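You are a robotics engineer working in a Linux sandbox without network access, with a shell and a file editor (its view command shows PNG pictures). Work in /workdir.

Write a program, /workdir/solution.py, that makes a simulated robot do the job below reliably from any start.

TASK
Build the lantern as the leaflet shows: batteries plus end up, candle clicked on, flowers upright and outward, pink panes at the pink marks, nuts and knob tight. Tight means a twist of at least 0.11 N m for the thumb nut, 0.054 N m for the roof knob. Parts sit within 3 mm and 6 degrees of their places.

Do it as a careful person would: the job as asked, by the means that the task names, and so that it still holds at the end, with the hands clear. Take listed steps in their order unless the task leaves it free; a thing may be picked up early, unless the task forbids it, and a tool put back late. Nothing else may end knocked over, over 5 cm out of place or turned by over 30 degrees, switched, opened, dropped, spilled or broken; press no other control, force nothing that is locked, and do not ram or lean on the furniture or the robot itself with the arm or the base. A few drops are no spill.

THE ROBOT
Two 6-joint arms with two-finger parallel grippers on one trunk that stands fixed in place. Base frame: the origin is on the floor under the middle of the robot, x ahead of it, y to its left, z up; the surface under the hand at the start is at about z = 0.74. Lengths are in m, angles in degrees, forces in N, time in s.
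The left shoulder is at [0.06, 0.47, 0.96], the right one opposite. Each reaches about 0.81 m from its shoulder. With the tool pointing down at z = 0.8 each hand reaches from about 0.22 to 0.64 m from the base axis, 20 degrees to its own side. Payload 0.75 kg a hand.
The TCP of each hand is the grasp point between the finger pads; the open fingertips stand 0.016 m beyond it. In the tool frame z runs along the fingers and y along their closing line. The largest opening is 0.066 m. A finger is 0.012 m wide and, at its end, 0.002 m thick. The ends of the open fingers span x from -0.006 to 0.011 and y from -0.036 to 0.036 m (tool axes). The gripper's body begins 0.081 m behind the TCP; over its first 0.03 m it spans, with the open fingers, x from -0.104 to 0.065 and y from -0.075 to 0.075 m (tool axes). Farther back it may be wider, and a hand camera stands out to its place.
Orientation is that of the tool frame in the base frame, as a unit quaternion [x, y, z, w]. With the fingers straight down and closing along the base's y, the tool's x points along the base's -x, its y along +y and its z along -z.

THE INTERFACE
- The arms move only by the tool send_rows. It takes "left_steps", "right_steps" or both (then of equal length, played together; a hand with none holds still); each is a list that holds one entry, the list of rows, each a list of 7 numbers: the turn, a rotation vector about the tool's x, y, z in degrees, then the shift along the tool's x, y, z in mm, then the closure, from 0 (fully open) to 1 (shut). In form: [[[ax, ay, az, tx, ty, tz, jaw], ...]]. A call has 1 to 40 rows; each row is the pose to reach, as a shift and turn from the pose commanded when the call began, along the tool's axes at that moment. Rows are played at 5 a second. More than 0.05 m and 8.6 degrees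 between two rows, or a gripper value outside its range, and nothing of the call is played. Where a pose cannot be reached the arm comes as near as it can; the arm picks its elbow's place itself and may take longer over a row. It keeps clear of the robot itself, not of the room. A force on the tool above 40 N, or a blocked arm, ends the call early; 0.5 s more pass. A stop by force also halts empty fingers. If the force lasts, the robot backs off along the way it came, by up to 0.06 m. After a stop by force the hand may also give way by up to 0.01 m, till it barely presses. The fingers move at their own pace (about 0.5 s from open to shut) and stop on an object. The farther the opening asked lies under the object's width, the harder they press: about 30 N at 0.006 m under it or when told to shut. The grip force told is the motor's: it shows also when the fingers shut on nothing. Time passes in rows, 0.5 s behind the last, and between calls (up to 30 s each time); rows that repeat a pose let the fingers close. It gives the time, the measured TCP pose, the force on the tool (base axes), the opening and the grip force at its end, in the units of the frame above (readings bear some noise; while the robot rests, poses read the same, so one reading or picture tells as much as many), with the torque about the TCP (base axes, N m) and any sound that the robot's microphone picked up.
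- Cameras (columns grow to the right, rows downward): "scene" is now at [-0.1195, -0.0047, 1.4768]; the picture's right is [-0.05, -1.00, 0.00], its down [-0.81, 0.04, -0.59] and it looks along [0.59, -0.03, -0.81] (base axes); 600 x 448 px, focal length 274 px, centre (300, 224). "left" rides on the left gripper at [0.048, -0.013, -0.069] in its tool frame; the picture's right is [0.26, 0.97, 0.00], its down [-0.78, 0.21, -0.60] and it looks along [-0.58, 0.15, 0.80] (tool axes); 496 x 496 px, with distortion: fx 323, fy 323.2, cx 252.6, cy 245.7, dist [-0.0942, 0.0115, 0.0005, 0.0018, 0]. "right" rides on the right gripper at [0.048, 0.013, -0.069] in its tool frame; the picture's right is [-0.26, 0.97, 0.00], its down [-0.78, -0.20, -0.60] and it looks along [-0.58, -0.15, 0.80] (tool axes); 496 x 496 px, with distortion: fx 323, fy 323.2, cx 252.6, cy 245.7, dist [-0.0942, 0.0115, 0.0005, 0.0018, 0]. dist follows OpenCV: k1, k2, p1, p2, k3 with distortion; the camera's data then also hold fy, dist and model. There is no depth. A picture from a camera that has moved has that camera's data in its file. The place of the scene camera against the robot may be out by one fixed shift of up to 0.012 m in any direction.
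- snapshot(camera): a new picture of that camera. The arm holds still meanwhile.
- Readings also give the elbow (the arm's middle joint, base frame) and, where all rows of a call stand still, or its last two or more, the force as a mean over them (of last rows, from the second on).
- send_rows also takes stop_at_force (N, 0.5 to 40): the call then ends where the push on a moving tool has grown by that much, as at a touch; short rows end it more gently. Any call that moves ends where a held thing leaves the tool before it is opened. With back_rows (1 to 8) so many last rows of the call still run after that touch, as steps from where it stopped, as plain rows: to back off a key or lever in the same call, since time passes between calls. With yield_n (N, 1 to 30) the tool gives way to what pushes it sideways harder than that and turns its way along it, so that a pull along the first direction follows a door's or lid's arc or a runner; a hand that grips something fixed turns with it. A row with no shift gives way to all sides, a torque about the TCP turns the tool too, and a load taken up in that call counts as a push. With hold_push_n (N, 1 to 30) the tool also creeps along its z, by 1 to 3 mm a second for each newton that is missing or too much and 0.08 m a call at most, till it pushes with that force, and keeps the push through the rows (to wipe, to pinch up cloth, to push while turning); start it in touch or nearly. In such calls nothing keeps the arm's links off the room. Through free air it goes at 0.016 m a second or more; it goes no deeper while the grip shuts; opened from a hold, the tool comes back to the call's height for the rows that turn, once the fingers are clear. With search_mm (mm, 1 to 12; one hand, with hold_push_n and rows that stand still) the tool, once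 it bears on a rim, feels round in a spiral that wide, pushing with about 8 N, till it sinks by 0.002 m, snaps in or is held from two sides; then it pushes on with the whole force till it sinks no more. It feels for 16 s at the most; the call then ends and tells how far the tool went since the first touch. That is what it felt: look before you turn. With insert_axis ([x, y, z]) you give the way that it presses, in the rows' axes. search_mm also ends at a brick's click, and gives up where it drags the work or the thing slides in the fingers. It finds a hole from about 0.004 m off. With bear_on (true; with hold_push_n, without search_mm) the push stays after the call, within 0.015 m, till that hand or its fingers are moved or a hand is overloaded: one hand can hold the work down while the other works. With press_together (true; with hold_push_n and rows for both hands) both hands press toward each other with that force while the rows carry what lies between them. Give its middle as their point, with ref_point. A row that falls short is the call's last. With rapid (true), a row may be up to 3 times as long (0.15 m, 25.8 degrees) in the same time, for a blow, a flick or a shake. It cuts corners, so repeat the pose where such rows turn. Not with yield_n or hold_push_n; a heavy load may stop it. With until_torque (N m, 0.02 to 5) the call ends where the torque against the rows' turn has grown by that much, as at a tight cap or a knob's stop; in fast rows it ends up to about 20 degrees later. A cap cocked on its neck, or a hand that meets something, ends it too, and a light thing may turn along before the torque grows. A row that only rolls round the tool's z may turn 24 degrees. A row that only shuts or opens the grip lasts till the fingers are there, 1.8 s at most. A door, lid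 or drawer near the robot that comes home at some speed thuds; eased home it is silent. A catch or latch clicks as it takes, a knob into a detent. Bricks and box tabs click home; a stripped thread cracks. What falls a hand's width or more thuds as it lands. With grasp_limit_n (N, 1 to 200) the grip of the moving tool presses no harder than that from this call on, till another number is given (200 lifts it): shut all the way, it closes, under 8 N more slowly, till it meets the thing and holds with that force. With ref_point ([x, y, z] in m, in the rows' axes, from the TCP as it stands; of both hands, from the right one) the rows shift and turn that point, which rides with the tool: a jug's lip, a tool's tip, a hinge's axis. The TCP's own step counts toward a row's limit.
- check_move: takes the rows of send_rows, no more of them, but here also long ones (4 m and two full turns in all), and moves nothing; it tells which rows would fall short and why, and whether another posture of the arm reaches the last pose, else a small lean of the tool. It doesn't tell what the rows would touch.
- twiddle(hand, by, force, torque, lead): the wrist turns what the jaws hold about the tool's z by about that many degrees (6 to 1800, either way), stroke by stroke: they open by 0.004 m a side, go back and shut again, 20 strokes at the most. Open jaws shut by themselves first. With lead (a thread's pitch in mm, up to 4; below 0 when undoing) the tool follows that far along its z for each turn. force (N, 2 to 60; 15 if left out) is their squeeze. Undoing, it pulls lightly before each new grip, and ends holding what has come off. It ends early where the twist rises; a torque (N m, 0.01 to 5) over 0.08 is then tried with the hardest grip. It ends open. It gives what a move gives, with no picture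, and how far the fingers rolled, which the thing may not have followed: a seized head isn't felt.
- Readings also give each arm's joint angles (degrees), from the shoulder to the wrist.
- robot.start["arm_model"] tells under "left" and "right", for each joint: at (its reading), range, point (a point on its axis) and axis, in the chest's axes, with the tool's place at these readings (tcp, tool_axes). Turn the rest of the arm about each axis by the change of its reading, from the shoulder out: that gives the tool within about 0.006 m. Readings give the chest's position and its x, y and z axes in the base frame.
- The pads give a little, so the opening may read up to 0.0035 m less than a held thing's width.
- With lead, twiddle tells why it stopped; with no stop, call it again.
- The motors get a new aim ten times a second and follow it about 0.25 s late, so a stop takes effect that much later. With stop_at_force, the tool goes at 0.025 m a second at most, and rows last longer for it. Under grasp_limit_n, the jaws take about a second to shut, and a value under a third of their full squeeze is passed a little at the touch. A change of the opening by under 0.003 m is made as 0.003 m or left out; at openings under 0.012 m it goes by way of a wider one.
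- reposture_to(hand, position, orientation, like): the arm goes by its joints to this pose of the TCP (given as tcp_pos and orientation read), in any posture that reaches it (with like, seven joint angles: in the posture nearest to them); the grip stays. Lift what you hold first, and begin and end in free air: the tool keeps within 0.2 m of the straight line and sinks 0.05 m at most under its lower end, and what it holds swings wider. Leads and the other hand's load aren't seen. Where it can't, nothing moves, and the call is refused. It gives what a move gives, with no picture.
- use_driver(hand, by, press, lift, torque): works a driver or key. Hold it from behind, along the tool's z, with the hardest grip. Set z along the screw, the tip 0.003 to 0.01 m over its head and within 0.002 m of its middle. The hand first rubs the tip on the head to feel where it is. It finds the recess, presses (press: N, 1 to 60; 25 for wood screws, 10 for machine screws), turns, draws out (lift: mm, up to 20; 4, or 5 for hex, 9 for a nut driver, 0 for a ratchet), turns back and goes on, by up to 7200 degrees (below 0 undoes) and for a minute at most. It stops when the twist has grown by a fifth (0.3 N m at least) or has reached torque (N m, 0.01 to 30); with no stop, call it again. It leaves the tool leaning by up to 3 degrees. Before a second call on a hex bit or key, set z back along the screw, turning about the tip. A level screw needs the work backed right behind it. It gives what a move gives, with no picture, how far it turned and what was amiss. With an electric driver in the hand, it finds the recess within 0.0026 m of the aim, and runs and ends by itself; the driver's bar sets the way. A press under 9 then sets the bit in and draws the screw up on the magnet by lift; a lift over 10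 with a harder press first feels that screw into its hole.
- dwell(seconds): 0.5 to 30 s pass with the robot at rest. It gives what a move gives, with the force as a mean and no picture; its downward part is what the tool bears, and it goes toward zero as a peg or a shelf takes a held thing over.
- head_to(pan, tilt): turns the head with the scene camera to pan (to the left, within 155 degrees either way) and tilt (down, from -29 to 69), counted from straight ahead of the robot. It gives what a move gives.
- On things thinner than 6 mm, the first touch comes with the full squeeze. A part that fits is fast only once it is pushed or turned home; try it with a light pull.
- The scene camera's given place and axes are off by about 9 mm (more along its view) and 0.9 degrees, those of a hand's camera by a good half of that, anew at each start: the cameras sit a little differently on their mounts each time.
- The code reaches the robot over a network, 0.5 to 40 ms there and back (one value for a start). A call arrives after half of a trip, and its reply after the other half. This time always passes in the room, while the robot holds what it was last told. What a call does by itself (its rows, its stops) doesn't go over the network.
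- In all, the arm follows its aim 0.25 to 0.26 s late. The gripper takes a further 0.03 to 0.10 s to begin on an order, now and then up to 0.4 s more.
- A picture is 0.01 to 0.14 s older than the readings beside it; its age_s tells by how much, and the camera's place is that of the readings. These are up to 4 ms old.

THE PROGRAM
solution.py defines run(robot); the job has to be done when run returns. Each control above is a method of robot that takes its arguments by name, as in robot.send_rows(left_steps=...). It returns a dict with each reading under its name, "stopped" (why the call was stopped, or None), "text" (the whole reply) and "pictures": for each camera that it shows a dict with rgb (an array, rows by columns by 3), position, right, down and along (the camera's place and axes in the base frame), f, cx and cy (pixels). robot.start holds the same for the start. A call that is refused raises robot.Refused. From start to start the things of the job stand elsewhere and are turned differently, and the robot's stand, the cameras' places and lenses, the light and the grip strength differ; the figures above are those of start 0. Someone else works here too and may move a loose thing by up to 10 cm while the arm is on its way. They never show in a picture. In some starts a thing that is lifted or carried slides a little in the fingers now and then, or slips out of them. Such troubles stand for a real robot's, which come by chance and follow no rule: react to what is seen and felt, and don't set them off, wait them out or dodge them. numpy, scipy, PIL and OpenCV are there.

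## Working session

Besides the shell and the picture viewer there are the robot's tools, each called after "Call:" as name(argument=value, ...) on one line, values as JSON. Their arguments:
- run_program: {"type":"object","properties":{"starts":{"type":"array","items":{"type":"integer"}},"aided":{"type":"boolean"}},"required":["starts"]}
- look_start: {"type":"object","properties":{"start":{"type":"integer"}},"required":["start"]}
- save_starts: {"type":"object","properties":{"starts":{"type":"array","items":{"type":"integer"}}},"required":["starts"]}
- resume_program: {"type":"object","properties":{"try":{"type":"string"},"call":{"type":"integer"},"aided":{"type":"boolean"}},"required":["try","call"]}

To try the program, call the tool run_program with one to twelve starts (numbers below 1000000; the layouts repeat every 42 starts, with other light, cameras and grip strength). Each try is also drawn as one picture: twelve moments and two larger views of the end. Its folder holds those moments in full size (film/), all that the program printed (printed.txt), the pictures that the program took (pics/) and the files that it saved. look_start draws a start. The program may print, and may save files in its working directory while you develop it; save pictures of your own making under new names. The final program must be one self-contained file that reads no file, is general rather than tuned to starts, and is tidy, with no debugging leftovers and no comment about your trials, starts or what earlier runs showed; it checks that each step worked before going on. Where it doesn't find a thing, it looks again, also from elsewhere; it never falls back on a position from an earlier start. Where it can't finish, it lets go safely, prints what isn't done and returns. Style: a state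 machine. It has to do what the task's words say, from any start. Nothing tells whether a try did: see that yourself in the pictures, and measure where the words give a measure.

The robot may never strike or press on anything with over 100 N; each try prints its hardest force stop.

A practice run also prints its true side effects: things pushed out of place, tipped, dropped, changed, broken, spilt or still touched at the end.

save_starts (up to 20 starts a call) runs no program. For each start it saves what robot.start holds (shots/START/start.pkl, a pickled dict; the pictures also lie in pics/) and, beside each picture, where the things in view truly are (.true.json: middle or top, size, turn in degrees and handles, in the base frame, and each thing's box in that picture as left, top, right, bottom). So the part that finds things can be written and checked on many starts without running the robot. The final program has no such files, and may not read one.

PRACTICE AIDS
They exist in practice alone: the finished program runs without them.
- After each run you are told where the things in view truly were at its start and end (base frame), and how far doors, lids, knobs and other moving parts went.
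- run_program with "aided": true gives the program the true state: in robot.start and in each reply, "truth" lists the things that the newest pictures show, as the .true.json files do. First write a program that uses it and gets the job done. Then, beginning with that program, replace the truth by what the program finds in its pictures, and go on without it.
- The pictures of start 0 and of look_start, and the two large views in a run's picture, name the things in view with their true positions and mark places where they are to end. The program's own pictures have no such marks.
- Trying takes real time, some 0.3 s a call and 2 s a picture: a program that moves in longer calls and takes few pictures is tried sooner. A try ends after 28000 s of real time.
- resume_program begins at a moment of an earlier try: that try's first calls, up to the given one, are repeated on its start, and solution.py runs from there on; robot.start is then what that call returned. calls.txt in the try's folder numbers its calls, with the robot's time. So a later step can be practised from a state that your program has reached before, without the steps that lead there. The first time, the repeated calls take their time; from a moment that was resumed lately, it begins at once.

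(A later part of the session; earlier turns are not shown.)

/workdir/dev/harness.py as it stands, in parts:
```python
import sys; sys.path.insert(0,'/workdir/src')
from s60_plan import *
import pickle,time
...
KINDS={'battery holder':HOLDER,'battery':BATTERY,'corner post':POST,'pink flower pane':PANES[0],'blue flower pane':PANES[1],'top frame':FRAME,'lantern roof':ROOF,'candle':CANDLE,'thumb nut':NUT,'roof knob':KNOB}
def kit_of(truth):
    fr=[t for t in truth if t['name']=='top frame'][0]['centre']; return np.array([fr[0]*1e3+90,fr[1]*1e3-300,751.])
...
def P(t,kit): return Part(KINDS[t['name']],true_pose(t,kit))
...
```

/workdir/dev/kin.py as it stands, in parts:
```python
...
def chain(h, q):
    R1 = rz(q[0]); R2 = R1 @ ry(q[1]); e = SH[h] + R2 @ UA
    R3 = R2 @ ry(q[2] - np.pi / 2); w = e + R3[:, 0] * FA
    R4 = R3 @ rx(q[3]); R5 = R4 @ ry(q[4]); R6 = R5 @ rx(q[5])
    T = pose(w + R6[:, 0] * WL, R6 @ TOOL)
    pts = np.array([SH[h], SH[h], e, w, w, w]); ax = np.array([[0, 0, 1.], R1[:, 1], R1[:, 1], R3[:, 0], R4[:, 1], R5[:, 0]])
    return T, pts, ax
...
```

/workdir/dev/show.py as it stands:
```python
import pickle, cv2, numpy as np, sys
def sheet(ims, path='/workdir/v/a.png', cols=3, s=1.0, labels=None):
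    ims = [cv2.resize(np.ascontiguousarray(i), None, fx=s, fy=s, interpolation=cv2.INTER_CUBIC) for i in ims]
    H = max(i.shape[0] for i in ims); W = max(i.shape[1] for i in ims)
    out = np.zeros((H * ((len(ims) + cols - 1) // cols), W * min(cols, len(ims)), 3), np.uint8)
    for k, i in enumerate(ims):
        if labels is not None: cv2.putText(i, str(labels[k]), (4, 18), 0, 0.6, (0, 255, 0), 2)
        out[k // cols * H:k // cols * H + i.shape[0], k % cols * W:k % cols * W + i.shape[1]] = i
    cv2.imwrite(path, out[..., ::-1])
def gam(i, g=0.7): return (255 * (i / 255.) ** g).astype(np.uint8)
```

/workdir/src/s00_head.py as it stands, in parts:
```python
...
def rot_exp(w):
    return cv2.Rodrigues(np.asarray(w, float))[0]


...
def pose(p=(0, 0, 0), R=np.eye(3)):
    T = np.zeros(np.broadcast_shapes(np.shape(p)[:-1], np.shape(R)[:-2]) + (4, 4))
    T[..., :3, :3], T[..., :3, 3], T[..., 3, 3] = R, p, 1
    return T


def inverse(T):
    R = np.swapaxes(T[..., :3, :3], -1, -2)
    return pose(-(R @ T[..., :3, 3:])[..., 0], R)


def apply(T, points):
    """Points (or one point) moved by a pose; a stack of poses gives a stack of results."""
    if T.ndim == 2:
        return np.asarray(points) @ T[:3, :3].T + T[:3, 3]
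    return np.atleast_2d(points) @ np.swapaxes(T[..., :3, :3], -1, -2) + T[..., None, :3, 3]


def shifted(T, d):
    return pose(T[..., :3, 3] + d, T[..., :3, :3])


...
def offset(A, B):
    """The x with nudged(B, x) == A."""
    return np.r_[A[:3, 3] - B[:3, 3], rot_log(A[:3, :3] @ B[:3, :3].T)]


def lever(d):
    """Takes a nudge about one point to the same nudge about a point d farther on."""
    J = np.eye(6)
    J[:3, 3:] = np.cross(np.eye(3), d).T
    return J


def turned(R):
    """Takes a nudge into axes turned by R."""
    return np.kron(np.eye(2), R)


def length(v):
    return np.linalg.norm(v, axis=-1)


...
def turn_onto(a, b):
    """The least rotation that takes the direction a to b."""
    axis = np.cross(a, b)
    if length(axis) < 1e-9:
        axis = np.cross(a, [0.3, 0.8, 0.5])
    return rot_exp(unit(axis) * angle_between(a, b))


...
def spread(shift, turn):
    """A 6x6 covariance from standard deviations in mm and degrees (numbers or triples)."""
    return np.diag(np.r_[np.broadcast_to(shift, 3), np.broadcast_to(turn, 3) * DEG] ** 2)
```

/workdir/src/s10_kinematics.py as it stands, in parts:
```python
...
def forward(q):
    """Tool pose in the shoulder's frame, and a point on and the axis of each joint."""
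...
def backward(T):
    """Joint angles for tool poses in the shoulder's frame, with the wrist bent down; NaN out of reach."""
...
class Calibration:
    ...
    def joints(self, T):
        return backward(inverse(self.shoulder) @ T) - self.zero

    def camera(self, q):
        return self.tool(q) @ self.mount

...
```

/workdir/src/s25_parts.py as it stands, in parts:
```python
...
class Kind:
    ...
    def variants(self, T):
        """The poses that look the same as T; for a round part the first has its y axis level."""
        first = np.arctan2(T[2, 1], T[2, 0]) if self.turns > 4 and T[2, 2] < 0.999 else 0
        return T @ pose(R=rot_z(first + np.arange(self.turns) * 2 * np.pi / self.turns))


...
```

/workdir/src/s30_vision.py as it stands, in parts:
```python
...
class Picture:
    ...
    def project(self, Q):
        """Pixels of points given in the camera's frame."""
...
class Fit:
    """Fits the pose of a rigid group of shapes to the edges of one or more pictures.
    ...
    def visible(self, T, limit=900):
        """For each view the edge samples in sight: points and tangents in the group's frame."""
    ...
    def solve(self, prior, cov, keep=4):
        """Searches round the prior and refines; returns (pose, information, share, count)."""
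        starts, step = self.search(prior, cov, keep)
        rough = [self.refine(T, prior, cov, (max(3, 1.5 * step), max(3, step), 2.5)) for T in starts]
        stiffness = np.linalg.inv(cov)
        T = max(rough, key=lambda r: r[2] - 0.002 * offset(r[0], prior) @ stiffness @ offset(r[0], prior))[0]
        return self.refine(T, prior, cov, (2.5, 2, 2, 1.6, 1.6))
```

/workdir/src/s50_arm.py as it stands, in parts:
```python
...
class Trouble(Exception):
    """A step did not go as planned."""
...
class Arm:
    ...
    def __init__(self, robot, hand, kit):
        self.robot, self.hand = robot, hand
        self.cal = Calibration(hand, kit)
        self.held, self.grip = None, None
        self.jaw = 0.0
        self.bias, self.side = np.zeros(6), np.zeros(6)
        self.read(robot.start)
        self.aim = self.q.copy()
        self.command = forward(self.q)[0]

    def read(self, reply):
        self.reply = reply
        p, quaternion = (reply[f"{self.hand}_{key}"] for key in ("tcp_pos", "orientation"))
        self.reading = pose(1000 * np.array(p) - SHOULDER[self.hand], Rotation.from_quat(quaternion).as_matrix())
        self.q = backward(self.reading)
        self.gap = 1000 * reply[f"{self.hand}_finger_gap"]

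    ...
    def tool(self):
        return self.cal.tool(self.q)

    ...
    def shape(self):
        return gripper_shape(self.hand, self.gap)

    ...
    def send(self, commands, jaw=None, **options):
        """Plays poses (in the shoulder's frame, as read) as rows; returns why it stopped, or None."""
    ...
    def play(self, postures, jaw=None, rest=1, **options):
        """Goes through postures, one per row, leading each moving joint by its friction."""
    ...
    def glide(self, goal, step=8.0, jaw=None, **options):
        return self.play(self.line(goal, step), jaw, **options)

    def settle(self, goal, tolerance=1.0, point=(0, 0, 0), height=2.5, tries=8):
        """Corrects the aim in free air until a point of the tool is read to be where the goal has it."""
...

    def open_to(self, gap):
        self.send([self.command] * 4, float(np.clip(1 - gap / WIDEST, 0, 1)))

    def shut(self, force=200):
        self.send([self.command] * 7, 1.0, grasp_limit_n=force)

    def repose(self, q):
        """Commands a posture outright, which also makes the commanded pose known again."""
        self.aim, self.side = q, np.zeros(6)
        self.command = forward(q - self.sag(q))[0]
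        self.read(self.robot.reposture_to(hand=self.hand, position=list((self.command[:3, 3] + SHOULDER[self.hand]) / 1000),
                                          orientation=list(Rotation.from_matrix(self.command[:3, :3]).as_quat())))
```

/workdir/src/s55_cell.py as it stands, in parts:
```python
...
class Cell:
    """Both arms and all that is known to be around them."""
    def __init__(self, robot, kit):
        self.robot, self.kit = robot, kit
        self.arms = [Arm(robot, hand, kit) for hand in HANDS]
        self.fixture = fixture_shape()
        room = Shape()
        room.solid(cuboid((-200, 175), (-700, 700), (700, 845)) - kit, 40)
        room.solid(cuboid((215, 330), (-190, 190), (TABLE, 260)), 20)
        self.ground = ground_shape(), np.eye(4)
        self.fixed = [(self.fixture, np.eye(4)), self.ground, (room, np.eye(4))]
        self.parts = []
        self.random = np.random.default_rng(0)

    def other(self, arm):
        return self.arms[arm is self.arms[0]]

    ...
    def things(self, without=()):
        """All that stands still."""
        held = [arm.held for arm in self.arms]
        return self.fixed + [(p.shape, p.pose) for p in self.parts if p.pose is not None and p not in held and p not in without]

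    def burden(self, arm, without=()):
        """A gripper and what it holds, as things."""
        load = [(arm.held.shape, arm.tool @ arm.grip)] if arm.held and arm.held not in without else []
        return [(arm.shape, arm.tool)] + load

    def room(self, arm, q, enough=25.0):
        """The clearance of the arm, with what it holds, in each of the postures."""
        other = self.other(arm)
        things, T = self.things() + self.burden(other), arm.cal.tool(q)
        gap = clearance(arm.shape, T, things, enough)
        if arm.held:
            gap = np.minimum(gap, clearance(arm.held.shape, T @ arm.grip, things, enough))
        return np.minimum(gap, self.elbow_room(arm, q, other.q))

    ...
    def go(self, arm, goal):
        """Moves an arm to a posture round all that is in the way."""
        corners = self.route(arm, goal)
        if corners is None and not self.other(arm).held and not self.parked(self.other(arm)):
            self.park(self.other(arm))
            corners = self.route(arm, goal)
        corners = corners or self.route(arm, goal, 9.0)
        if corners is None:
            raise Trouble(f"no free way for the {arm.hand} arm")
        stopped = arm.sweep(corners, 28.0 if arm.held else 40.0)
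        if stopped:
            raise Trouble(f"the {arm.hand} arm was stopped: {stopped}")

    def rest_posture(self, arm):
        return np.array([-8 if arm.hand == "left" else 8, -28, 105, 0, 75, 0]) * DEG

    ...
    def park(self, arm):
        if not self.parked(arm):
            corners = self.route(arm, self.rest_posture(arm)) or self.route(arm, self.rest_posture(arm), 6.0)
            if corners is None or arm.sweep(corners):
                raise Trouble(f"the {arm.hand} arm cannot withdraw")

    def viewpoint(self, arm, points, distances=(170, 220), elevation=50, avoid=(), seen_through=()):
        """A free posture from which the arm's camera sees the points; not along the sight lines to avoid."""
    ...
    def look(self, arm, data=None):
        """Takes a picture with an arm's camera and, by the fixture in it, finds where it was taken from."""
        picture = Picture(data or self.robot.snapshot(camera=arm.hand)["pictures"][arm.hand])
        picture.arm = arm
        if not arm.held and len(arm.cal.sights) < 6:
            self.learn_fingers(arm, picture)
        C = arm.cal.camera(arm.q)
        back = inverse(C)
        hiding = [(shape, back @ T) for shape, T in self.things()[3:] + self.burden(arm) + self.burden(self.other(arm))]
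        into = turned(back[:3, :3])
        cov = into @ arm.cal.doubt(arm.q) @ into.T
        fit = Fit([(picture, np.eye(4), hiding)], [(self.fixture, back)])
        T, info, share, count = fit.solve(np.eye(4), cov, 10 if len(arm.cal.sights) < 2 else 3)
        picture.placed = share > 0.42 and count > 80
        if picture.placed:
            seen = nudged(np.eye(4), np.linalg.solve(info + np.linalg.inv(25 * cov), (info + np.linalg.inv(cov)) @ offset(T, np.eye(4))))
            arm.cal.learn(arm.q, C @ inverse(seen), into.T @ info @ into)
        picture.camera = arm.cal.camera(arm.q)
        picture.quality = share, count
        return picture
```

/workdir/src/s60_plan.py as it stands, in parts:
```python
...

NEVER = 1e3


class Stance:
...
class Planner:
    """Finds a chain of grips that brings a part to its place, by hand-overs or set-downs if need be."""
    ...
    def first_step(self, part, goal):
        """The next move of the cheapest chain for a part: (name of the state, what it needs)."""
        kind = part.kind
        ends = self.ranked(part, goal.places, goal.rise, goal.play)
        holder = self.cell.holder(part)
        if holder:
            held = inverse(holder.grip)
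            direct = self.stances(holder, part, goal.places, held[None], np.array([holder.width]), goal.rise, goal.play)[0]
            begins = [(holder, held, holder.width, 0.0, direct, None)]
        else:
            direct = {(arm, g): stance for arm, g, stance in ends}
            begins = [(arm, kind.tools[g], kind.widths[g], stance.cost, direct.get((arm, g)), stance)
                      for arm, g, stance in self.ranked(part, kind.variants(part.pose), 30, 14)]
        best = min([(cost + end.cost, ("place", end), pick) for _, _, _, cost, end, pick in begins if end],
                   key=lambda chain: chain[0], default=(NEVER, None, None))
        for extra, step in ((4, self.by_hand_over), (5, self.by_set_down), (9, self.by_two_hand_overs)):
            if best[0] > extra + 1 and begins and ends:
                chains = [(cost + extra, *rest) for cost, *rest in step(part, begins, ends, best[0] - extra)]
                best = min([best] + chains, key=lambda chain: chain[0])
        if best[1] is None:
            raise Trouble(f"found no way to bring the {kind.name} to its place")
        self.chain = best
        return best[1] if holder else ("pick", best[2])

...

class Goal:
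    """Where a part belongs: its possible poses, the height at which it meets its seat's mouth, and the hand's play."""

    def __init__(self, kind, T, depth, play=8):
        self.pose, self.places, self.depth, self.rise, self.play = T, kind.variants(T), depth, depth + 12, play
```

```bash
cd /workdir; python - <<'E'
s=open('src/s60_plan.py').read()
s=s[:s.index('class Goal:')]+'''class Goal:
    """Where a part belongs. It meets the mouth of its seat depth above that pose and is let go drop above it."""

    def __init__(self, kind, T, depth, drop=0.0, play=8.0):
        self.pose, self.depth, self.drop, self.play = T, depth, drop, play
        self.places, self.rise = kind.variants(shifted(T, drop * UP)), depth - drop + HOVER
'''
s=s.replace("NEVER = 1e3\n","NEVER = 1e3\nHOVER = 12.0\n")
open('src/s60_plan.py','w').write(s)
s=open('src/s50_arm.py').read()
a=s.index("    def open_to("); b=s.index("    def repose(")
s=s[:a]+'''    def open_to(self, gap):
        jaw = float(np.clip(1 - gap / WIDEST, 0, 1))
        if abs(jaw - self.jaw) > 0.03:
            self.send([self.command] * 2, jaw)

    def shut(self, force=200):
        self.send([self.command] * 3, 1.0, grasp_limit_n=force)

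'''+s[b:]
s=s.replace("self.held, self.grip = None, None","self.held, self.grip, self.width = None, None, 0.0")
open('src/s50_arm.py','w').write(s)
s=open('src/s55_cell.py').read()
s=s.replace('''        picture.arm = arm
''','''        picture.hands = [(a.shape, a.tool) for a in self.arms]
''')
s=s.replace('''        self.parts = []
''','''        self.parts, self.reserved = [], []
''')
s=s.replace('''        things, T = self.things() + self.burden(other), arm.cal.tool(q)''','''        things, T = self.things() + self.burden(other) + self.reserved, arm.cal.tool(q)''')
s+='''
    def measure(self, part, pictures, prior, cov, keep=3):
        """Fits a part's pose to pictures; returns the pose and the share of its edges that were found."""
        others = [self.fixed[0]] + self.things([part])[len(self.fixed):]
        fit = Fit([(p, p.camera, others + p.hands) for p in pictures], [(part.shape, np.eye(4))])
        T, _, share, count = fit.solve(prior, cov, keep)
        return T, share if count >= 25 else 0.0

    def watch(self, arm, points, elevation=30, avoid=(), seen_through=(), distances=(150, 200, 260)):
        """Takes a picture of the points from a good place, or returns None."""
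        arm.open_to(WIDEST)
        q = self.viewpoint(arm, points, distances, elevation, avoid, seen_through)
        if q is None:
            return None
        self.go(arm, q)
        return self.look(arm)
'''
open('src/s55_cell.py','w').write(s)
E
cat > src/s70_skills.py <<'E'
from s60_plan import *


# ---------------------------------------------------------------- handling parts

def note(*words):
    print(*[np.round(w, 2) if isinstance(w, (float, np.ndarray)) else w for w in words])


def show(x):
    return np.r_[x[:3], x[3:] / DEG]


class Skills:
    """Picking, passing on and putting down parts, each checked by the readings and the cameras."""

    def __init__(self, cell):
        self.cell = cell

    def approach(self, stance, tool):
        """Brings the open hand from where it waits round the part."""
        arm = stance.arm
        if arm.glide(shifted(tool, 14 * stance.way), 8.0):
            raise Trouble("the hand was stopped on its way to a part")
        arm.settle(shifted(tool, 14 * stance.way), 1.3, PAD, 1.5, 3)
        arm.glide(tool, 4.0)
        arm.settle(tool, 1.3, PAD, 1.2, 3)
        note("  approach miss", apply(arm.tool, PAD) - apply(tool, PAD))

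    def grasp(self, part, stance, T):
        """Shuts the hand on a part that is at T."""
        arm = stance.arm
        arm.shut()
        note("  gap", arm.gap, "of", stance.width, arm.reply[f"{arm.hand}_grasp_force"])
        if not -5 < arm.gap - stance.width < 3 or arm.gap < 0.3:
            arm.open_to(stance.opening)
            self.withdraw(stance)
            return False
        grip, nominal = inverse(arm.tool) @ T, inverse(stance.tool) @ stance.part_pose
        pinch = apply(inverse(nominal), PAD)
        R = turn_onto(grip[:3, :3] @ nominal[1, :3], np.array([0, 1.0, 0])) @ grip[:3, :3]
        arm.held, arm.width, arm.grip = part, stance.width, pose(apply(grip, pinch) * (1, 0, 1) - R @ pinch, R)
        return True

    def withdraw(self, stance):
        arm = stance.arm
        arm.glide(shifted(arm.cal.tool(arm.aim), 45 * stance.way), 6.0)

    def feel(self, arm, pictures=(), loose=1.0):
        """Finds how the held part sits in the fingers, by the hand's own camera and any other pictures."""
        pictures = [self.cell.look(arm), *pictures]
        prior = arm.tool @ arm.grip
        J = lever(prior[:3, 3] - apply(arm.tool, PAD)) @ turned(arm.tool[:3, :3])
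        T, share = self.cell.measure(arm.held, pictures, prior, J @ spread((2 * loose, 0.6, 2 * loose), (1.5, 4 * loose, 1.5)) @ J.T)
        note("  in hand", share, show(np.linalg.solve(J, offset(T, prior))))
        self.last = pictures, T, arm.held
        if share > 0.35:
            arm.grip = inverse(arm.tool) @ T
        return share > 0.35

    def pick(self, part, stance):
        arm, cell = stance.arm, self.cell
        arm.open_to(stance.opening)
        cell.go(arm, arm.cal.joints(shifted(stance.tool, 45 * stance.way)))
        picture = cell.look(arm)
        T, share = cell.measure(part, [picture], stance.part_pose, spread((2, 2, 0.5), (1, 1, 3)))
        note("  before grasp", share, show(offset(T, stance.part_pose)))
        self.last = [picture], T, part
        if share < 0.35:
            raise Trouble(f"the {part.kind.name} is not where it was")
        part.pose = T
        self.approach(stance, T @ inverse(stance.part_pose) @ stance.tool)
        if not self.grasp(part, stance, T):
            raise Trouble(f"missed the {part.kind.name}")
        arm.glide(shifted(arm.cal.tool(arm.aim), 32 * UP), 5.0)
        self.feel(arm)

    def hand_over(self, part, q, stance):
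        cell, taker = self.cell, stance.arm
        giver = cell.other(taker)
        cell.park(taker)
        cell.go(giver, q)
        grip = inverse(stance.part_pose) @ stance.tool
        taker.open_to(stance.opening)
        cell.go(taker, taker.cal.joints(giver.tool @ giver.grip @ grip @ pose((0, 0, -50))))
        self.feel(giver, [cell.look(taker)])
        T = giver.tool @ giver.grip
        self.approach(stance, T @ grip)
        if not self.grasp(part, stance, giver.tool @ giver.grip):
            raise Trouble(f"missed the {part.kind.name}")
        giver.held = None
        giver.open_to(giver.width + 12)
        giver.glide(giver.cal.tool(giver.aim) @ pose((0, 0, -50)), 6.0)
        self.feel(taker, [cell.look(giver)])

    def carry_to(self, arm, T):
        """The tool pose that has the held part at T."""
        return T @ inverse(arm.grip)

    def height(self, arm, T):
        return (arm.tool @ arm.grip)[2, 3] - T[2, 3]

    def place(self, part, goal, stance):
        cell, arm = self.cell, stance.arm
        seat = shifted(stance.part_pose, -goal.drop * UP)
        def above(h):
            return self.carry_to(arm, shifted(seat, h * UP))
        if not cell.other(arm).held and cell.room(arm, arm.cal.joints(np.array([above(goal.drop + goal.rise)])))[0] < 20:
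            cell.park(cell.other(arm))
        cell.go(arm, arm.cal.joints(above(goal.drop + goal.rise)))
        mouth = seat[:3, 3] + goal.depth * UP
        cell.reserved = [(arm.shape, above(h)) for h in np.linspace(goal.drop, goal.drop + goal.rise, 4)] + [(arm.shape, shifted(above(goal.drop), 45 * stance.way))]
        side = cell.watch(cell.other(arm), [mouth, mouth + 25 * UP], 25, [(mouth - arm.cal.camera(arm.q)[:3, 3]) * (1, 1, 0)], [part])
        cell.reserved = []
        self.feel(arm, [side] if side else [])
        foot = arm.grip[:3, 3]
        for attempt in range(4):
            arm.glide(above(goal.depth + 4), 4.0)
            miss = arm.settle(above(goal.depth + 4), 0.6, foot, 2.0, 6)
            note("  hover miss", show(offset(arm.tool @ arm.grip, shifted(seat, goal.depth * UP))))
            low = goal.depth - 7
            arm.glide(above(low), 2.0)
            note("  entered", show(offset(arm.tool @ arm.grip, shifted(seat, goal.depth * UP))))
            if self.height(arm, seat) > goal.depth - 3:
                turn = np.linspace(0, 6 * np.pi, 25)
                circle = np.c_[np.cos(turn), np.sin(turn), 0 * turn] * np.minimum(0.5 + turn / 6, 6 * np.pi - turn)[:, None]
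                arm.play(arm.cal.joints(shifted(above(low), circle)))
                note("  wiggled", show(offset(arm.tool @ arm.grip, shifted(seat, goal.depth * UP))))
            if self.height(arm, seat) <= goal.depth - 3:
                break
            arm.glide(above(goal.depth + 8), 4.0)
            self.feel(arm, [cell.look(cell.other(arm))])
        else:
            raise Trouble(f"the {part.kind.name} does not go in")
        arm.glide(above(goal.drop - 4), 5.0)
        note("  down", show(offset(arm.tool @ arm.grip, seat)))
        return seat

    def release(self, stance):
        arm = stance.arm
        part = arm.held
        part.pose, arm.held = arm.tool @ arm.grip, None
        arm.play([arm.q], rest=0)
        arm.open_to(stance.opening)
        self.withdraw(stance)
E
cat >> dev/harness.py <<'E'
class Proxy:
    """Counts and logs the calls."""
    def __init__(s,robot,n=0): s.r,s.n,s.start,s.Refused,s.truth,s.log=robot,n,robot.start,robot.Refused,{},[]
    def __getattr__(s,name):
        f=getattr(s.r,name)
        def g(**k):
            r=f(**k); s.n+=1
            if r.get('truth'): s.truth=r['truth']
            if name!='snapshot':
                s.log.append((s.n,name,{a:b for a,b in r.items() if a not in('pictures','truth','text')},k))
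                if r.get('stopped'): print('   !! call',s.n,'stopped:',r['stopped'])
                for l in r['text'].split('\n'):
                    if 'sound' in l.lower() or 'heard' in l.lower(): print('   !! call',s.n,l)
            return r
        return g
class Keep(pickle.Pickler):
    def persistent_id(s,o):
        if isinstance(o,Proxy): return 'robot'
        for n,k in KINDS.items():
            if o is k: return 'k'+n
            if o is k.shape: return 's'+n
def save_state(name,obj):
    with open(name,'wb') as f: Keep(f).dump(obj)
def load_state(name,robot):
    class U(pickle.Unpickler):
        def persistent_load(s,i): return robot if i=='robot' else KINDS[i[1:]] if i[0]=='k' else KINDS[i[1:]].shape
    return U(open(name,'rb')).load()
COUNT=[0]
def dump_fit(pictures,T,part,tag):
    """Saves crops of the pictures with the fitted outline."""
    ims=[]
    for p in pictures:
        Q=apply(inverse(p.camera),apply(T,part.kind.middle)); uv=p.project(Q); r=min(260,max(35,length(part.shape.skin-part.kind.middle).max()*1.3)*p.focal[0]/max(Q[2],20)); px=400; s=px/(2*r)
        uv=np.clip(uv,min(r,248),max(496-r,248))
        M=np.array([[s,0,px/2-s*uv[0]],[0,s,px/2-s*uv[1]]]); im=cv2.warpAffine(gam(p.rgb,.6),M,(px,px),flags=cv2.INTER_CUBIC)
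        Pts,D=Fit([(p,p.camera,p.hands)],[(part.shape,np.eye(4))]).visible(T,500)[0]
        for u in p.project(apply(inverse(p.camera)@T,Pts)): cv2.circle(im,tuple(np.int32((M@[*u,1])*16)),12,(255,0,0),-1,16,4)
        cv2.putText(im,f'{COUNT[0]} {tag}',(4,16),0,.5,(0,255,0),1); ims.append(im)
    cv2.imwrite(f'fit{COUNT[0]:03d}.jpg',np.hstack(ims)[...,::-1]); COUNT[0]+=1
E
sed -i 's/from s60_plan import/from s70_skills import/' dev/harness.py
cat > dev/fits.py <<'E'
import sys,cv2,glob,numpy as np
from show import sheet
run=sorted(glob.glob('/workdir/runs/'+sys.argv[1]+'*'))[-1]; ims=[]
for n in sys.argv[2:]:
    im=cv2.imread(f'{run}/fit{int(n):03d}.jpg')[...,::-1]; ims+=[im[:,k:k+400] for k in range(0,im.shape[1],400)]
sheet(ims,cols=3 if len(ims)<10 and len(ims)!=4 else 4 if len(ims)!=4 else 2,s=1 if len(ims)<10 else .8)
E
cat > solution.py <<'E'
import sys; sys.path.insert(0, '/workdir/dev')
from harness import *
def run(robot):
    robot=Proxy(robot)
    kit=kit_of(robot.start['truth']); cell=Cell(robot,kit+[4,-5,0]); cell.parts=[P(t,kit) for t in robot.start['truth']]
    m=cell.measure
    def measure(part,pictures,*a):
        T,s=m(part,pictures,*a); dump_fit(pictures,T,part,f'{s:.2f}'); return T,s
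    cell.measure=measure
    for a in cell.arms: cell.look(a,robot.start['pictures'][a.hand])
    for a in cell.arms: a.repose(cell.rest_posture(a))
    for a in cell.arms:
        avoid=[]
        for e in (70,45,35):
            p=cell.watch(a,[(0,0,30.)],e,avoid,distances=(260,300)); avoid.append((0,0,30)-p.camera[:3,3]); note('cal',a.hand,np.array(p.quality))
        cell.park(a)
    pl=Planner(cell); sk=Skills(cell); z=DECK-6
    jobs=[(HOLDER,pose((0,0,z)),6,0)]+[(BATTERY,pose((0,y,z+10)),36,18) for y in(-BORE,BORE)]+[(CANDLE,pose((0,0,z+9)),50,0)]
    jobs+=[(POST,pose((x,y,z)),ROD_TOP-z,0) for x,y in RODS[:2]]
    try:
      for kind,T,depth,drop in jobs:
        part=min([p for p in cell.parts if p.kind is kind and not p.built],key=lambda p:p.pose[0,3])
        if kind is BATTERY: T=cell.parts[0].pose@pose((0,T[1,3],10))
        goal=Goal(kind,T,depth,drop)
        while not part.built:
            state,x=pl.first_step(part,goal); note(kind.name,state,'call',robot.n,'fit',COUNT[0],pl.chain[0])
            if state=='pick': sk.pick(part,x)
            elif state=='hand_over': sk.hand_over(part,*x)
            else:
                seat=sk.place(part,goal,x)
                if kind is CANDLE:
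                    for h in(10,20,30,45): x.arm.glide(sk.carry_to(x.arm,shifted(seat,-h*UP)),4.); note('  press',h,show(offset(x.arm.tool@x.arm.grip,seat)),np.array(x.arm.reply[x.arm.hand+'_ft_force']))
                sk.release(x); part.built=True
                pics=[cell.look(a) for a in cell.arms]
                part.pose,s=cell.measure(part,pics,seat,spread((1,1,6 if kind is BATTERY else 2),1.5)); note('  seated',s,show(offset(part.pose,seat)))
                note('  truth',[(np.array(t['centre'])*1e3-kit,t['tilt']) for t in robot.truth if KINDS.get(t['name']) is kind and length(np.array(t['centre'])*1e3-kit-part.middle)<30])
    finally: pickle.dump(robot.log,open('log.pkl','wb'))
E
```

```text
(no output)
```

Call:
run_program(starts=[4], aided=true)

```text
start 4: the program crashed; ended at 312 s after 191 calls; force stops 0; side effects: lan post0 is still touched; picture: runs/013_start4/film.png
truly, at the start (base frame, m): battery holder middle [0.405, -0.15, 0.774], turned -90.0 degrees; battery middle [0.605, -0.13, 0.765], turned 124.0 degrees; battery middle [0.415, -0.339, 0.776], turned -174.0 degrees; corner post middle [0.545, 0.15, 0.811], turned -90.0 degrees; corner post middle [0.545, 0.21, 0.811], turned -90.0 degrees; corner post middle [0.545, 0.27, 0.811], turned -90.0 degrees; corner post middle [0.545, 0.33, 0.811], turned -90.0 degrees; pink flower pane middle [0.553, -0.18, 0.807], turned -90.0 degrees; blue flower pane middle [0.553, -0.31, 0.807], turned -90.0 degrees; pink flower pane middle [0.483, -0.18, 0.807], turned -90.0 degrees; blue flower pane middle [0.483, -0.31, 0.807], turned -90.0 degrees; top frame middle [0.39, 0.3, 0.768], turned -90.0 degrees; lantern roof middle [0.312, 0.159, 0.778], turned -95.0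 degrees; candle middle [0.405, -0.245, 0.793], turned 90.0 degrees; thumb nut middle [0.326, -0.091, 0.757], turned -140.0 degrees; thumb nut middle [0.261, -0.213, 0.746], turned 106.0 degrees
truly, at the end (base frame, m): battery holder middle [0.485, 0.006, 0.79], turned 92.0 degrees; corner post middle [0.528, 0.053, 0.968], turned -179.0 degrees; corner post middle [0.545, 0.21, 0.811], turned -90.0 degrees; corner post middle [0.545, 0.27, 0.811], turned -90.0 degrees; corner post middle [0.545, 0.33, 0.811], turned -90.0 degrees; pink flower pane middle [0.552, -0.18, 0.807], turned -90.0 degrees; blue flower pane middle [0.553, -0.31, 0.807], turned -90.0 degrees; pink flower pane middle [0.483, -0.18, 0.807], turned -90.0 degrees; blue flower pane middle [0.483, -0.31, 0.807], turned -90.0 degrees; top frame middle [0.39, 0.3, 0.768], turned -90.0 degrees; lantern roof middle [0.312, 0.159, 0.778], turned -95.0 degrees; candle middle [0.485, 0.006, 0.819], turned 165.0 degrees; thumb nut middle [0.326, -0.091, 0.757], turned -140.0 degrees; thumb nut middle [0.261, -0.213, 0.746], turned 106.0 degrees; thumb nut middle [0.318, -0.276, 0.757], turned -95.0 degrees; thumb nut middle [0.262, -0.328, 0.746], turned 171.0 degrees
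11 -0.81  0.25  0.32 -0.  ]
  truth [(array([ -2., -11.,  50.]), 0), (array([-2.,  8., 50.]), 0)]
candle pick call 102 fit 12 1.34
  before grasp 0.63 [ 0.38  0.59 -0.04  0.1  -0.29  0.  ]
  approach miss [-0.34 -0.32 -0.09]
  gap 53.3 of 54.0 33.6
  in hand 0.72 [ 0.13 -0.08  0.16 -0.07  0.21  0.2 ]
candle place call 111 fit 14 0.8
  in hand 0.62 [-0.25 -0.06  0.13  0.05 -0.29 -0.13]
  hover miss [-0.3  -2.68 -0.05 -0.24  0.46 -0.23]
  entered [ 0.32 -2.78 -3.46  0.12  0.04 -0.38]
  down [ 1.58  0.79  2.85  0.73 -0.12 -0.52]
  press 10 [ 2.91  1.68  0.93  0.77 -0.62 -0.31] [-3.7 -5.2  5.9]
  press 20 [ 5.71  4.16  0.76  1.34 -1.84 -0.32] [-10.1  -9.5  10.9]
  press 30 [ 8.58  5.97  0.71  1.69 -2.69 -0.24] [-13.  -15.4  19.8]
   !! call 129 heard: snap
  press 45 [13.71 10.58 -0.76  2.36 -3.95 -0.28] [-15.4 -17.8  27.3]
  seated 0.17 [ 0.26  1.19 -0.76 -1.87  1.4   0.01]
  truth [(array([ 5.,  6., 68.]), 0)]
corner post pick call 134 fit 16 0.64
  before grasp 0.76 [ 1.32  0.58  0.46  0.05  0.11 -0.92]
  approach miss [ 0.6  -0.32  0.27]
  gap 21.1 of 22.0 32.8
  in hand 0.85 [-0.04  0.04 -0.07 -0.63 -0.06  0.47]
corner post place call 146 fit 18 0.55
  in hand 0.63 [ 0.43 -0.32 -0.39  1.14  0.2   0.63]
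  hover miss [ 0.8  -0.94  4.38 -0.24 -0.17  0.09]
  entered [ 1.44 -3.28  0.76 -1.11  0.15  0.85]
  wiggled [ 0.39 -3.4   0.62 -0.78 -0.66 -0.09]
  in hand 0.61 [-0.61  0.1   0.41  0.19  0.29 -0.34]
  hover miss [-0.52  0.23  2.51 -0.02  0.06 -0.  ]
  entered [ 0.57 -0.88  1.11 -0.93 -0.25  0.28]
  wiggled [ 1.67 -1.08  0.97 -0.52 -0.84 -0.41]
  in hand 0.61 [-0.5   0.04  0.57  0.08  0.83 -0.22]
  hover miss [0.27 0.33 4.75 0.   0.02 0.21]
  entered [ 1.12  0.44  1.29 -0.35 -0.51 -0.04]
  wiggled [ 1.85 -0.58  1.01 -0.46 -0.62 -0.07]
  in hand 0.64 [-0.13  0.    0.13  0.03  0.26 -0.07]
  hover miss [-1.3  -0.17  1.11  0.3   0.54 -0.33]
  entered [ 1.35 -4.1   0.91 -1.27  0.48  0.55]
  wiggled [-0.87 -4.47  0.63 -0.85 -0.41 -0.32]
  in hand 0.61 [-0.72  0.02  0.23  0.18  3.95 -0.37]
Traceback (most recent call last):
  File "solution.py", line 30, in run
    seat=sk.place(part,goal,x)
  File "/workdir/src/s70_skills.py", line 134, in place
    raise Trouble(f"the {part.kind.name} does not go in")
s50_arm.Trouble: the corner post does not go in
```

```bash
cd /workdir; head -48 runs/013_start4/printed.txt; sed -n '125,131p' runs/013_start4/calls.txt | cut -c1-250; tail -3 runs/013_start4/calls.txt | cut -c1-200; cd dev; python fits.py 013 2 3 14 15 18 
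```

```text
cal left [  0.74 659.  ]
cal left [  0.71 855.  ]
cal left [  0.7 727. ]
cal right [  0.7 597. ]
cal right [  0.73 739.  ]
cal right [  0.73 823.  ]
battery holder pick call 16 fit 0 2.88
  before grasp 0.64 [ 0.63 -0.22  0.15 -0.08 -0.28  0.26]
  approach miss [0.41 0.   0.44]
  gap 21.1 of 21.8 32.9
  in hand 0.56 [-0.11 -0.02 -0.15  0.33 -0.22 -0.19]
battery holder place call 26 fit 2 2.44
  in hand 0.52 [ 0.12  0.19 -0.04  0.08  0.42  0.21]
  hover miss [-0.42  0.17  2.9  -0.02  0.08  0.04]
  entered [-1.2  -0.65 -6.16  0.01 -0.17 -0.24]
  down [-0.65  0.08 -0.21  0.2  -0.08  0.06]
  seated 0.64 [-1.56 -1.06 -0.87 -0.02  0.13  0.4 ]
  truth [(array([-3., -2., 39.]), 0)]
battery pick call 40 fit 4 0.54
  before grasp 0.71 [ 0.1  -2.17 -0.43 -0.86 -0.37  0.25]
  approach miss [0.3  0.88 1.02]
  gap 12.6 of 14.0 33.5
  in hand 0.61 [ 3.45 -0.23  5.38  0.31  3.33 -0.11]
battery place call 50 fit 6 0.68
  in hand 0.58 [ 1.31 -0.04  1.43 -0.3  -0.9   0.19]
  hover miss [ 0.24  1.83  7.01  0.32 -0.26  0.22]
  entered [-1.72 -0.15 -8.9   0.01  0.23  0.27]
  down [-1.05 -0.07 12.64 -0.15  0.3   0.13]
  seated 0.52 [ 0.82 -0.05 -1.4   0.68 -0.14 -0.  ]
  truth [(array([-2.,  7., 50.]), 0)]
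battery pick call 69 fit 8 4.39
  before grasp 0.59 [ 1.45 -0.76 -0.33 -0.69 -0.35 -0.08]
  approach miss [-0.07  0.67  0.32]
  gap 12.6 of 14.0 32.6
  in hand 0.68 [-0.46 -0.16  0.74  0.44 -0.61 -0.16]
battery place call 82 fit 10 1.27
  in hand 0.61 [ 0.59  0.04 -0.66 -0.42 -0.46  0.15]
  hover miss [ 0.3  -0.03  4.25  0.03 -0.16 -0.02]
  entered [ 2.04  0.06 -0.4   0.34 -0.78 -0.57]
  wiggled [ 0.56  0.68 -4.24  0.17 -0.53  0.11]
  down [ 0.04  0.95 18.07  0.09 -0.45  0.29]
  seated 0.63 [ 0.57 -0.11 -0.81  0.25  0.32 -0.  ]
  truth [(array([ -2., -11.,  50.]), 0), (array([-2.,  8., 50.]), 0)]
candle pick call 102 fit 12 1.34
  before grasp 0.63 [ 0.38  0.59 -0.04  0.1  -0.29  0.  ]
  approach miss [-0.34 -0.32 -0.09]
  gap 53.3 of 54.0 33.6
  in hand 0.72 [ 0.13 -0.08  0.16 -0.07  0.21  0.2 ]
125 212.9 s send_rows
126 214.1 s send_rows
127 215.4 s send_rows
128 216.7 s send_rows
129 218.3 s send_rows
130 219.2 s send_rows
131 220.3 s send_rows
189 311.8 s send_rows
190 311.8 s snapshot
191 312.0 s snapshot
```

View /workdir/v/a.png

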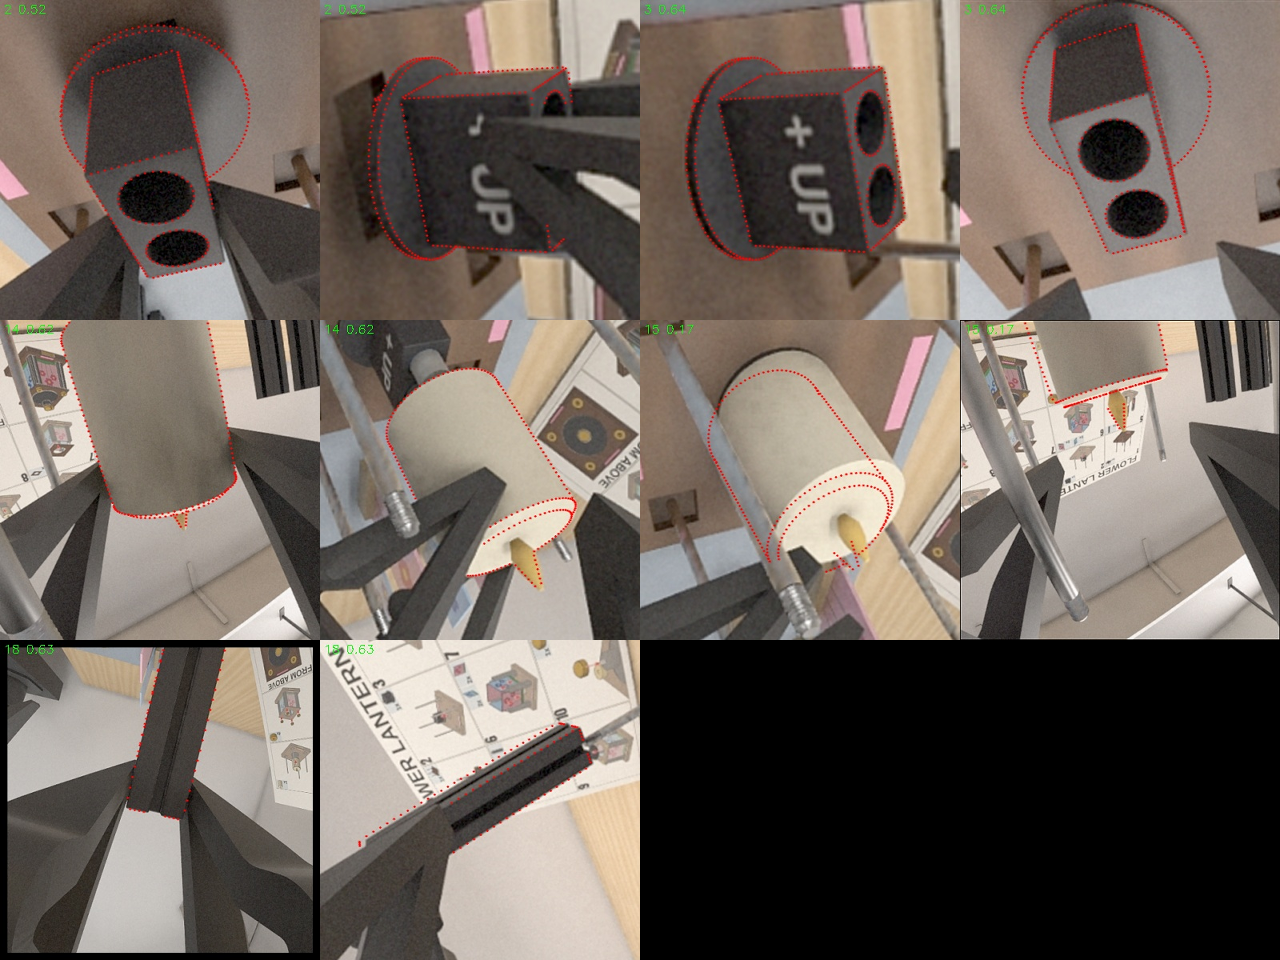

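```bash
cd /workdir; ls runs/013_start4/pics | grep png | tr '\n' ' ' | cut -c1-900; cat runs/013_start4/pics/$(ls runs/013_start4/pics | grep json | tail -1) | cut -c1-600
```

```text
000_left.png 000_right.png 000_scene.png 005_left.png 007_left.png 010_left.png 014_right.png 016_right.png 019_right.png 025_right.png 033_right.png 039_left.png 040_right.png 049_left.png 050_right.png 053_right.png 062_right.png 068_left.png 069_right.png 084_left.png 085_right.png 089_right.png 100_right.png 106_left.png 107_right.png 123_left.png 124_right.png 128_right.png 134_right.png 140_left.png 141_right.png 159_left.png 160_right.png 164_left.png 174_left.png 180_right.png 181_left.png 193_right.png 194_left.png 202_right.png 203_left.png 209_right.png 210_left.png 222_right.png 223_left.png 
{"position": [0.5149, 0.1377, 1.0148], "right": [0.9632, 0.1345, -0.233], "down": [0.2113, 0.1578, 0.9646], "along": [0.1665, -0.9783, 0.1236], "f": 323.0, "cx": 252.6, "cy": 245.7, "fy": 323.2, "dist": [-0.0942, 0.0115, 0.0005, 0.0018, 0], "model": "radial", "age_s": 0.014}
```

View /workdir/runs/013_start4/film.png

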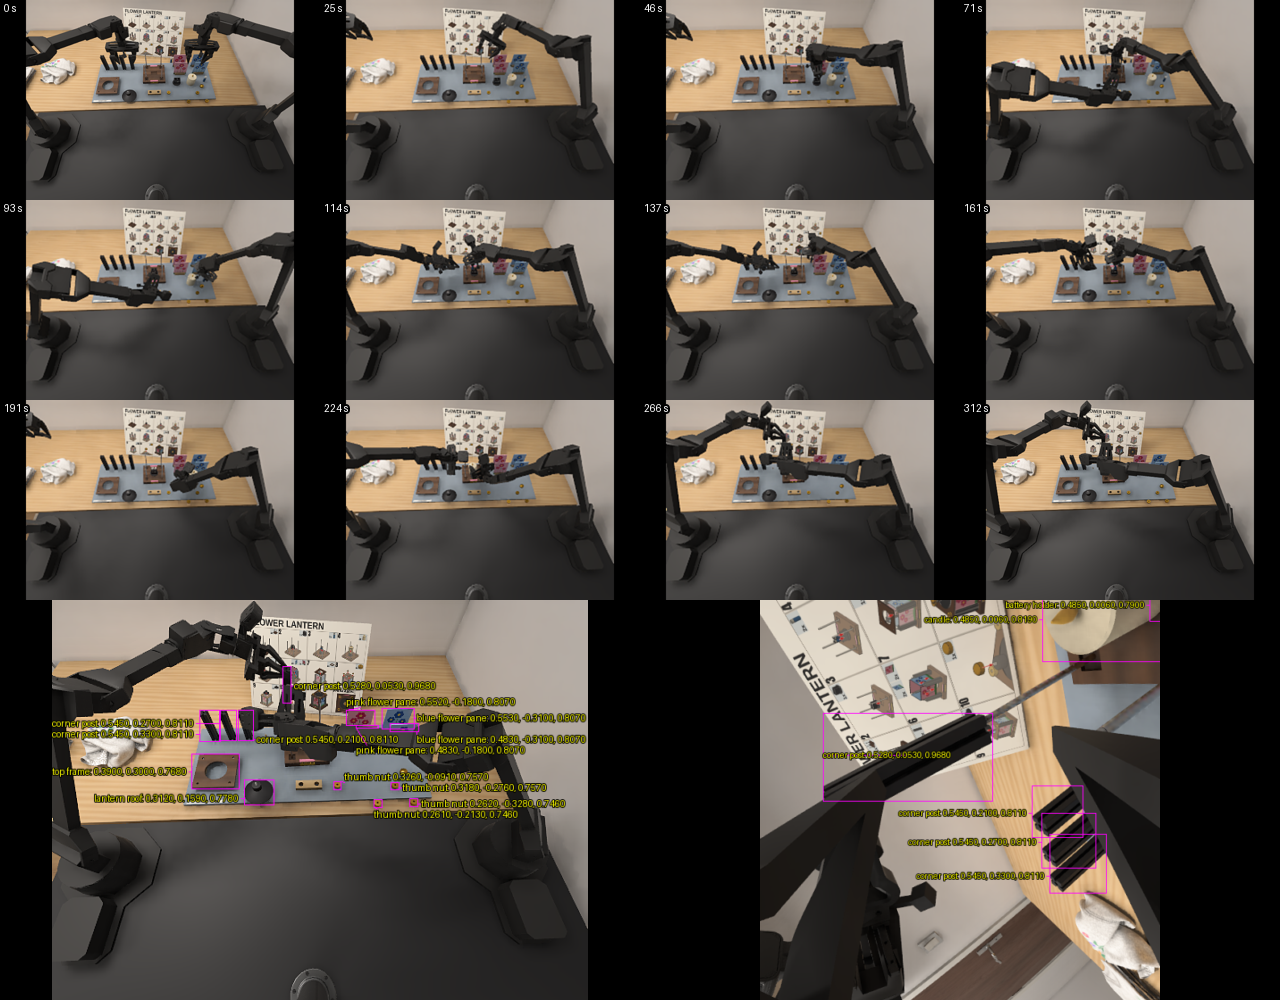

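```bash
cd /workdir/runs/013_start4/pics; python -c "
import cv2,numpy as np
def pair(a,b):
    A,B=[cv2.imread(x,0).astype(np.float32) for x in(a,b)]
    return (255*(np.dstack([B,B,A])/255)**.6).astype(np.uint8)
cv2.imwrite('/workdir/v/a.png',np.hstack([pair('039_left.png','049_left.png'),pair('140_left.png','159_left.png')]))"
```

```text
(no output)
```

View /workdir/v/a.png

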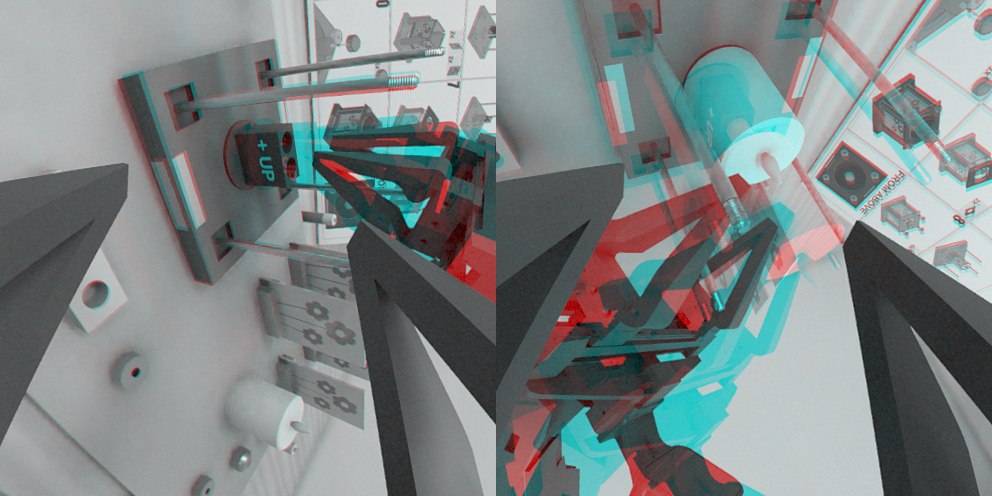

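```bash
cd /workdir/dev; cat > stiff.py <<'E'
from harness import *
def commands(log):
    cmd={}; out=[]
    for n,name,r,k in log:
        if name=='reposture_to': cmd[k['hand']]=pose(np.array(k['position'])*1e3-SHOULDER[k['hand']],Rotation.from_quat(k['orientation']).as_matrix())
        for h in HANDS:
            if h+'_steps' in k and h in cmd:
                x=k[h+'_steps'][0][-1]; cmd[h]=cmd[h]@pose(x[3:6],rot_exp(np.array(x[:3])*DEG))
                T=pose(1000*np.array(r[h+'_tcp_pos'])-SHOULDER[h],Rotation.from_quat(r[h+'_orientation']).as_matrix())
                q=backward(T); _,pts,ax=forward(q); J=np.c_[np.cross(ax,T[:3,3]-pts)/1e3,ax]
                out.append((n,h,q,backward(cmd[h]),J@np.r_[r[h+'_ft_force'],r[h+'_wrist_torque']],r))
    return out
if __name__=='__main__':
    log=pickle.load(open('../runs/013_start4/log.pkl','rb')); print(log[5][2].keys())
    O=commands(log)
    for h in HANDS:
        o=[x for x in O if x[1]==h]; D=np.array([x[2]-x[3] for x in o]); tau=np.array([x[4] for x in o]); Q=np.array([x[2] for x in o])
        P=np.array([forward(q)[1] for q in Q]); TT=forward(Q)[0]
        for j in range(6):
            ax=forward(Q)[2][:,j]; g=lambda p:np.einsum('ni,ni->n',np.cross(p-P[:,j],-UP),ax)/1e3
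            A=np.c_[tau[:,j],np.ones(len(o))]
            if j: A=np.c_[A,g(TT[:,:3,3]-100*TT[:,:3,2])]
            if j in(1,2): A=np.c_[A,g(P[:,3])]
            if j==1: A=np.c_[A,g(P[:,2])]
            c=np.linalg.lstsq(A,D[:,j],rcond=None)[0]; print(h,j,'K',round(1/c[0],1),'rest',c[1:]/DEG,'res',np.std(D[:,j]-A@c).round(4)/DEG,'tau sd',tau[:,j].std().round(2))
    for x in O:
        if 123<=x[0]<=131: print(x[0],(x[2]-x[3])/DEG,x[4])
E
python stiff.py
```

```text
dict_keys(['stopped', 't', 'left_tcp_pos', 'left_orientation', 'left_ft_force', 'left_wrist_torque', 'left_finger_gap', 'left_grasp_force', 'left_joint angles', 'left_elbow', 'right_tcp_pos', 'right_orientation', 'right_ft_force', 'right_wrist_torque', 'right_finger_gap', 'right_grasp_force', 'right_joint angles', 'right_elbow', "left joints allow a turn about the tool's z of", 'chest position', 'chest axes', 'head pan, tilt'])
left 0 K -23422.3 rest [-0.03] res 0.1432394487827058 tau sd 0.78
left 1 K 200.4 rest [ -3.25   7.66   5.34 -10.74] res 0.4469070802020421 tau sd 1.59
left 2 K 254.5 rest [ 0.15  5.17 -4.75] res 0.25210142985756223 tau sd 1.61
left 3 K 144.5 rest [0.04 3.7 ] res 0.3323155211758774 tau sd 0.43
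left 4 K 1915.8 rest [-0.    2.82] res 0.2291831180523293 tau sd 1.08
left 5 K -131.2 rest [-0.03 -0.  ] res 0.3609634109324186 tau sd 0.04
right 0 K 2017.7 rest [0.02] res 0.13750987083139757 tau sd 0.55
right 1 K 249.0 rest [-0.06  1.52  1.04 -1.03] res 0.7219268218648373 tau sd 2.28
right 2 K 389.7 rest [-0.16  2.3  -0.4 ] res 0.4583662361046586 tau sd 1.81
right 3 K 604.5 rest [-0.02  6.88] res 0.24064227395494572 tau sd 0.22
right 4 K 1016.5 rest [0.04 1.96] res 0.3552338329811104 tau sd 1.54
right 5 K 19.2 rest [-0.04 -0.  ] res 0.29220847551671986 tau sd 0.04
123 [ 0.    1.22  0.1   0.04 -0.06  0.34] [ 0.6   0.13 -0.78 -0.17 -0.28  0.04]
124 [ 0.03  0.39  0.33  0.7  -0.28 -0.43] [ 0.37 -1.39 -0.6  -0.08  0.18  0.05]
125 [ 0.15  0.44  0.51  0.95 -0.25 -0.32] [-0.08 -0.92  0.39  0.18  0.18  0.09]
126 [ 0.11  0.14  0.49  0.62 -0.18 -0.47] [-0.27 -2.8  -0.23  0.06  0.74  0.  ]
127 [ 0.18 -0.47  0.41  0.35  0.54 -0.63] [ 0.88 -5.26 -0.27  0.    1.56 -0.02]
128 [ 0.12 -1.3   0.37  0.3   0.67 -1.09] [ 0.01 -9.79 -1.46  0.01  2.8  -0.06]
129 [ 0.1  -2.07 -0.28  0.51  0.88 -1.88] [  0.19 -14.1   -3.33  -0.33   4.1   -0.23]
130 [ 0.31  2.51  0.56  0.43 -0.27 -0.21] [ 0.41  4.05  2.    0.17 -1.19 -0.02]
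131 [ 0.29  2.36  0.52  0.1  -0.16  0.59] [ 0.49  3.87  1.75  0.21 -1.2   0.11]
```

```bash
cd /workdir/runs; ls 010_start4 011_start4 | head -20; head -c 1500 010_start4/printed.txt; echo; head -c 1200 011_start4/printed.txt
```

```text
010_start4:
calls.txt
film
film.png
pics
printed.txt
solution.py

011_start4:
calls.txt
film
film.png
log.pkl
pics
printed.txt
solution.py
Traceback (most recent call last):
  File "solution.py", line 25, in run
    q=send([c-D,c-D,c] if scheme=='B' else [c-D,c-D]+[c-D*(1-t/4) for t in (1,2,3,4)]); off=off+(q-qt)*(0.7 if it+k else 1)
  File "solution.py", line 10, in send
    Ts=[fk(h,x) for x in cs]; r=A.play(Ts); return ik(h,tread(h,r),cs[-1])
                                ~~~~~~^^^^
  File "/workdir/dev/ex.py", line 30, in play
    r = s.robot.send_rows(**{s.h + '_steps': [s.rows(c, [jaw] * len(c))]}, **kw)
Refused: row 1 steps farther than a row can; nothing moved
```

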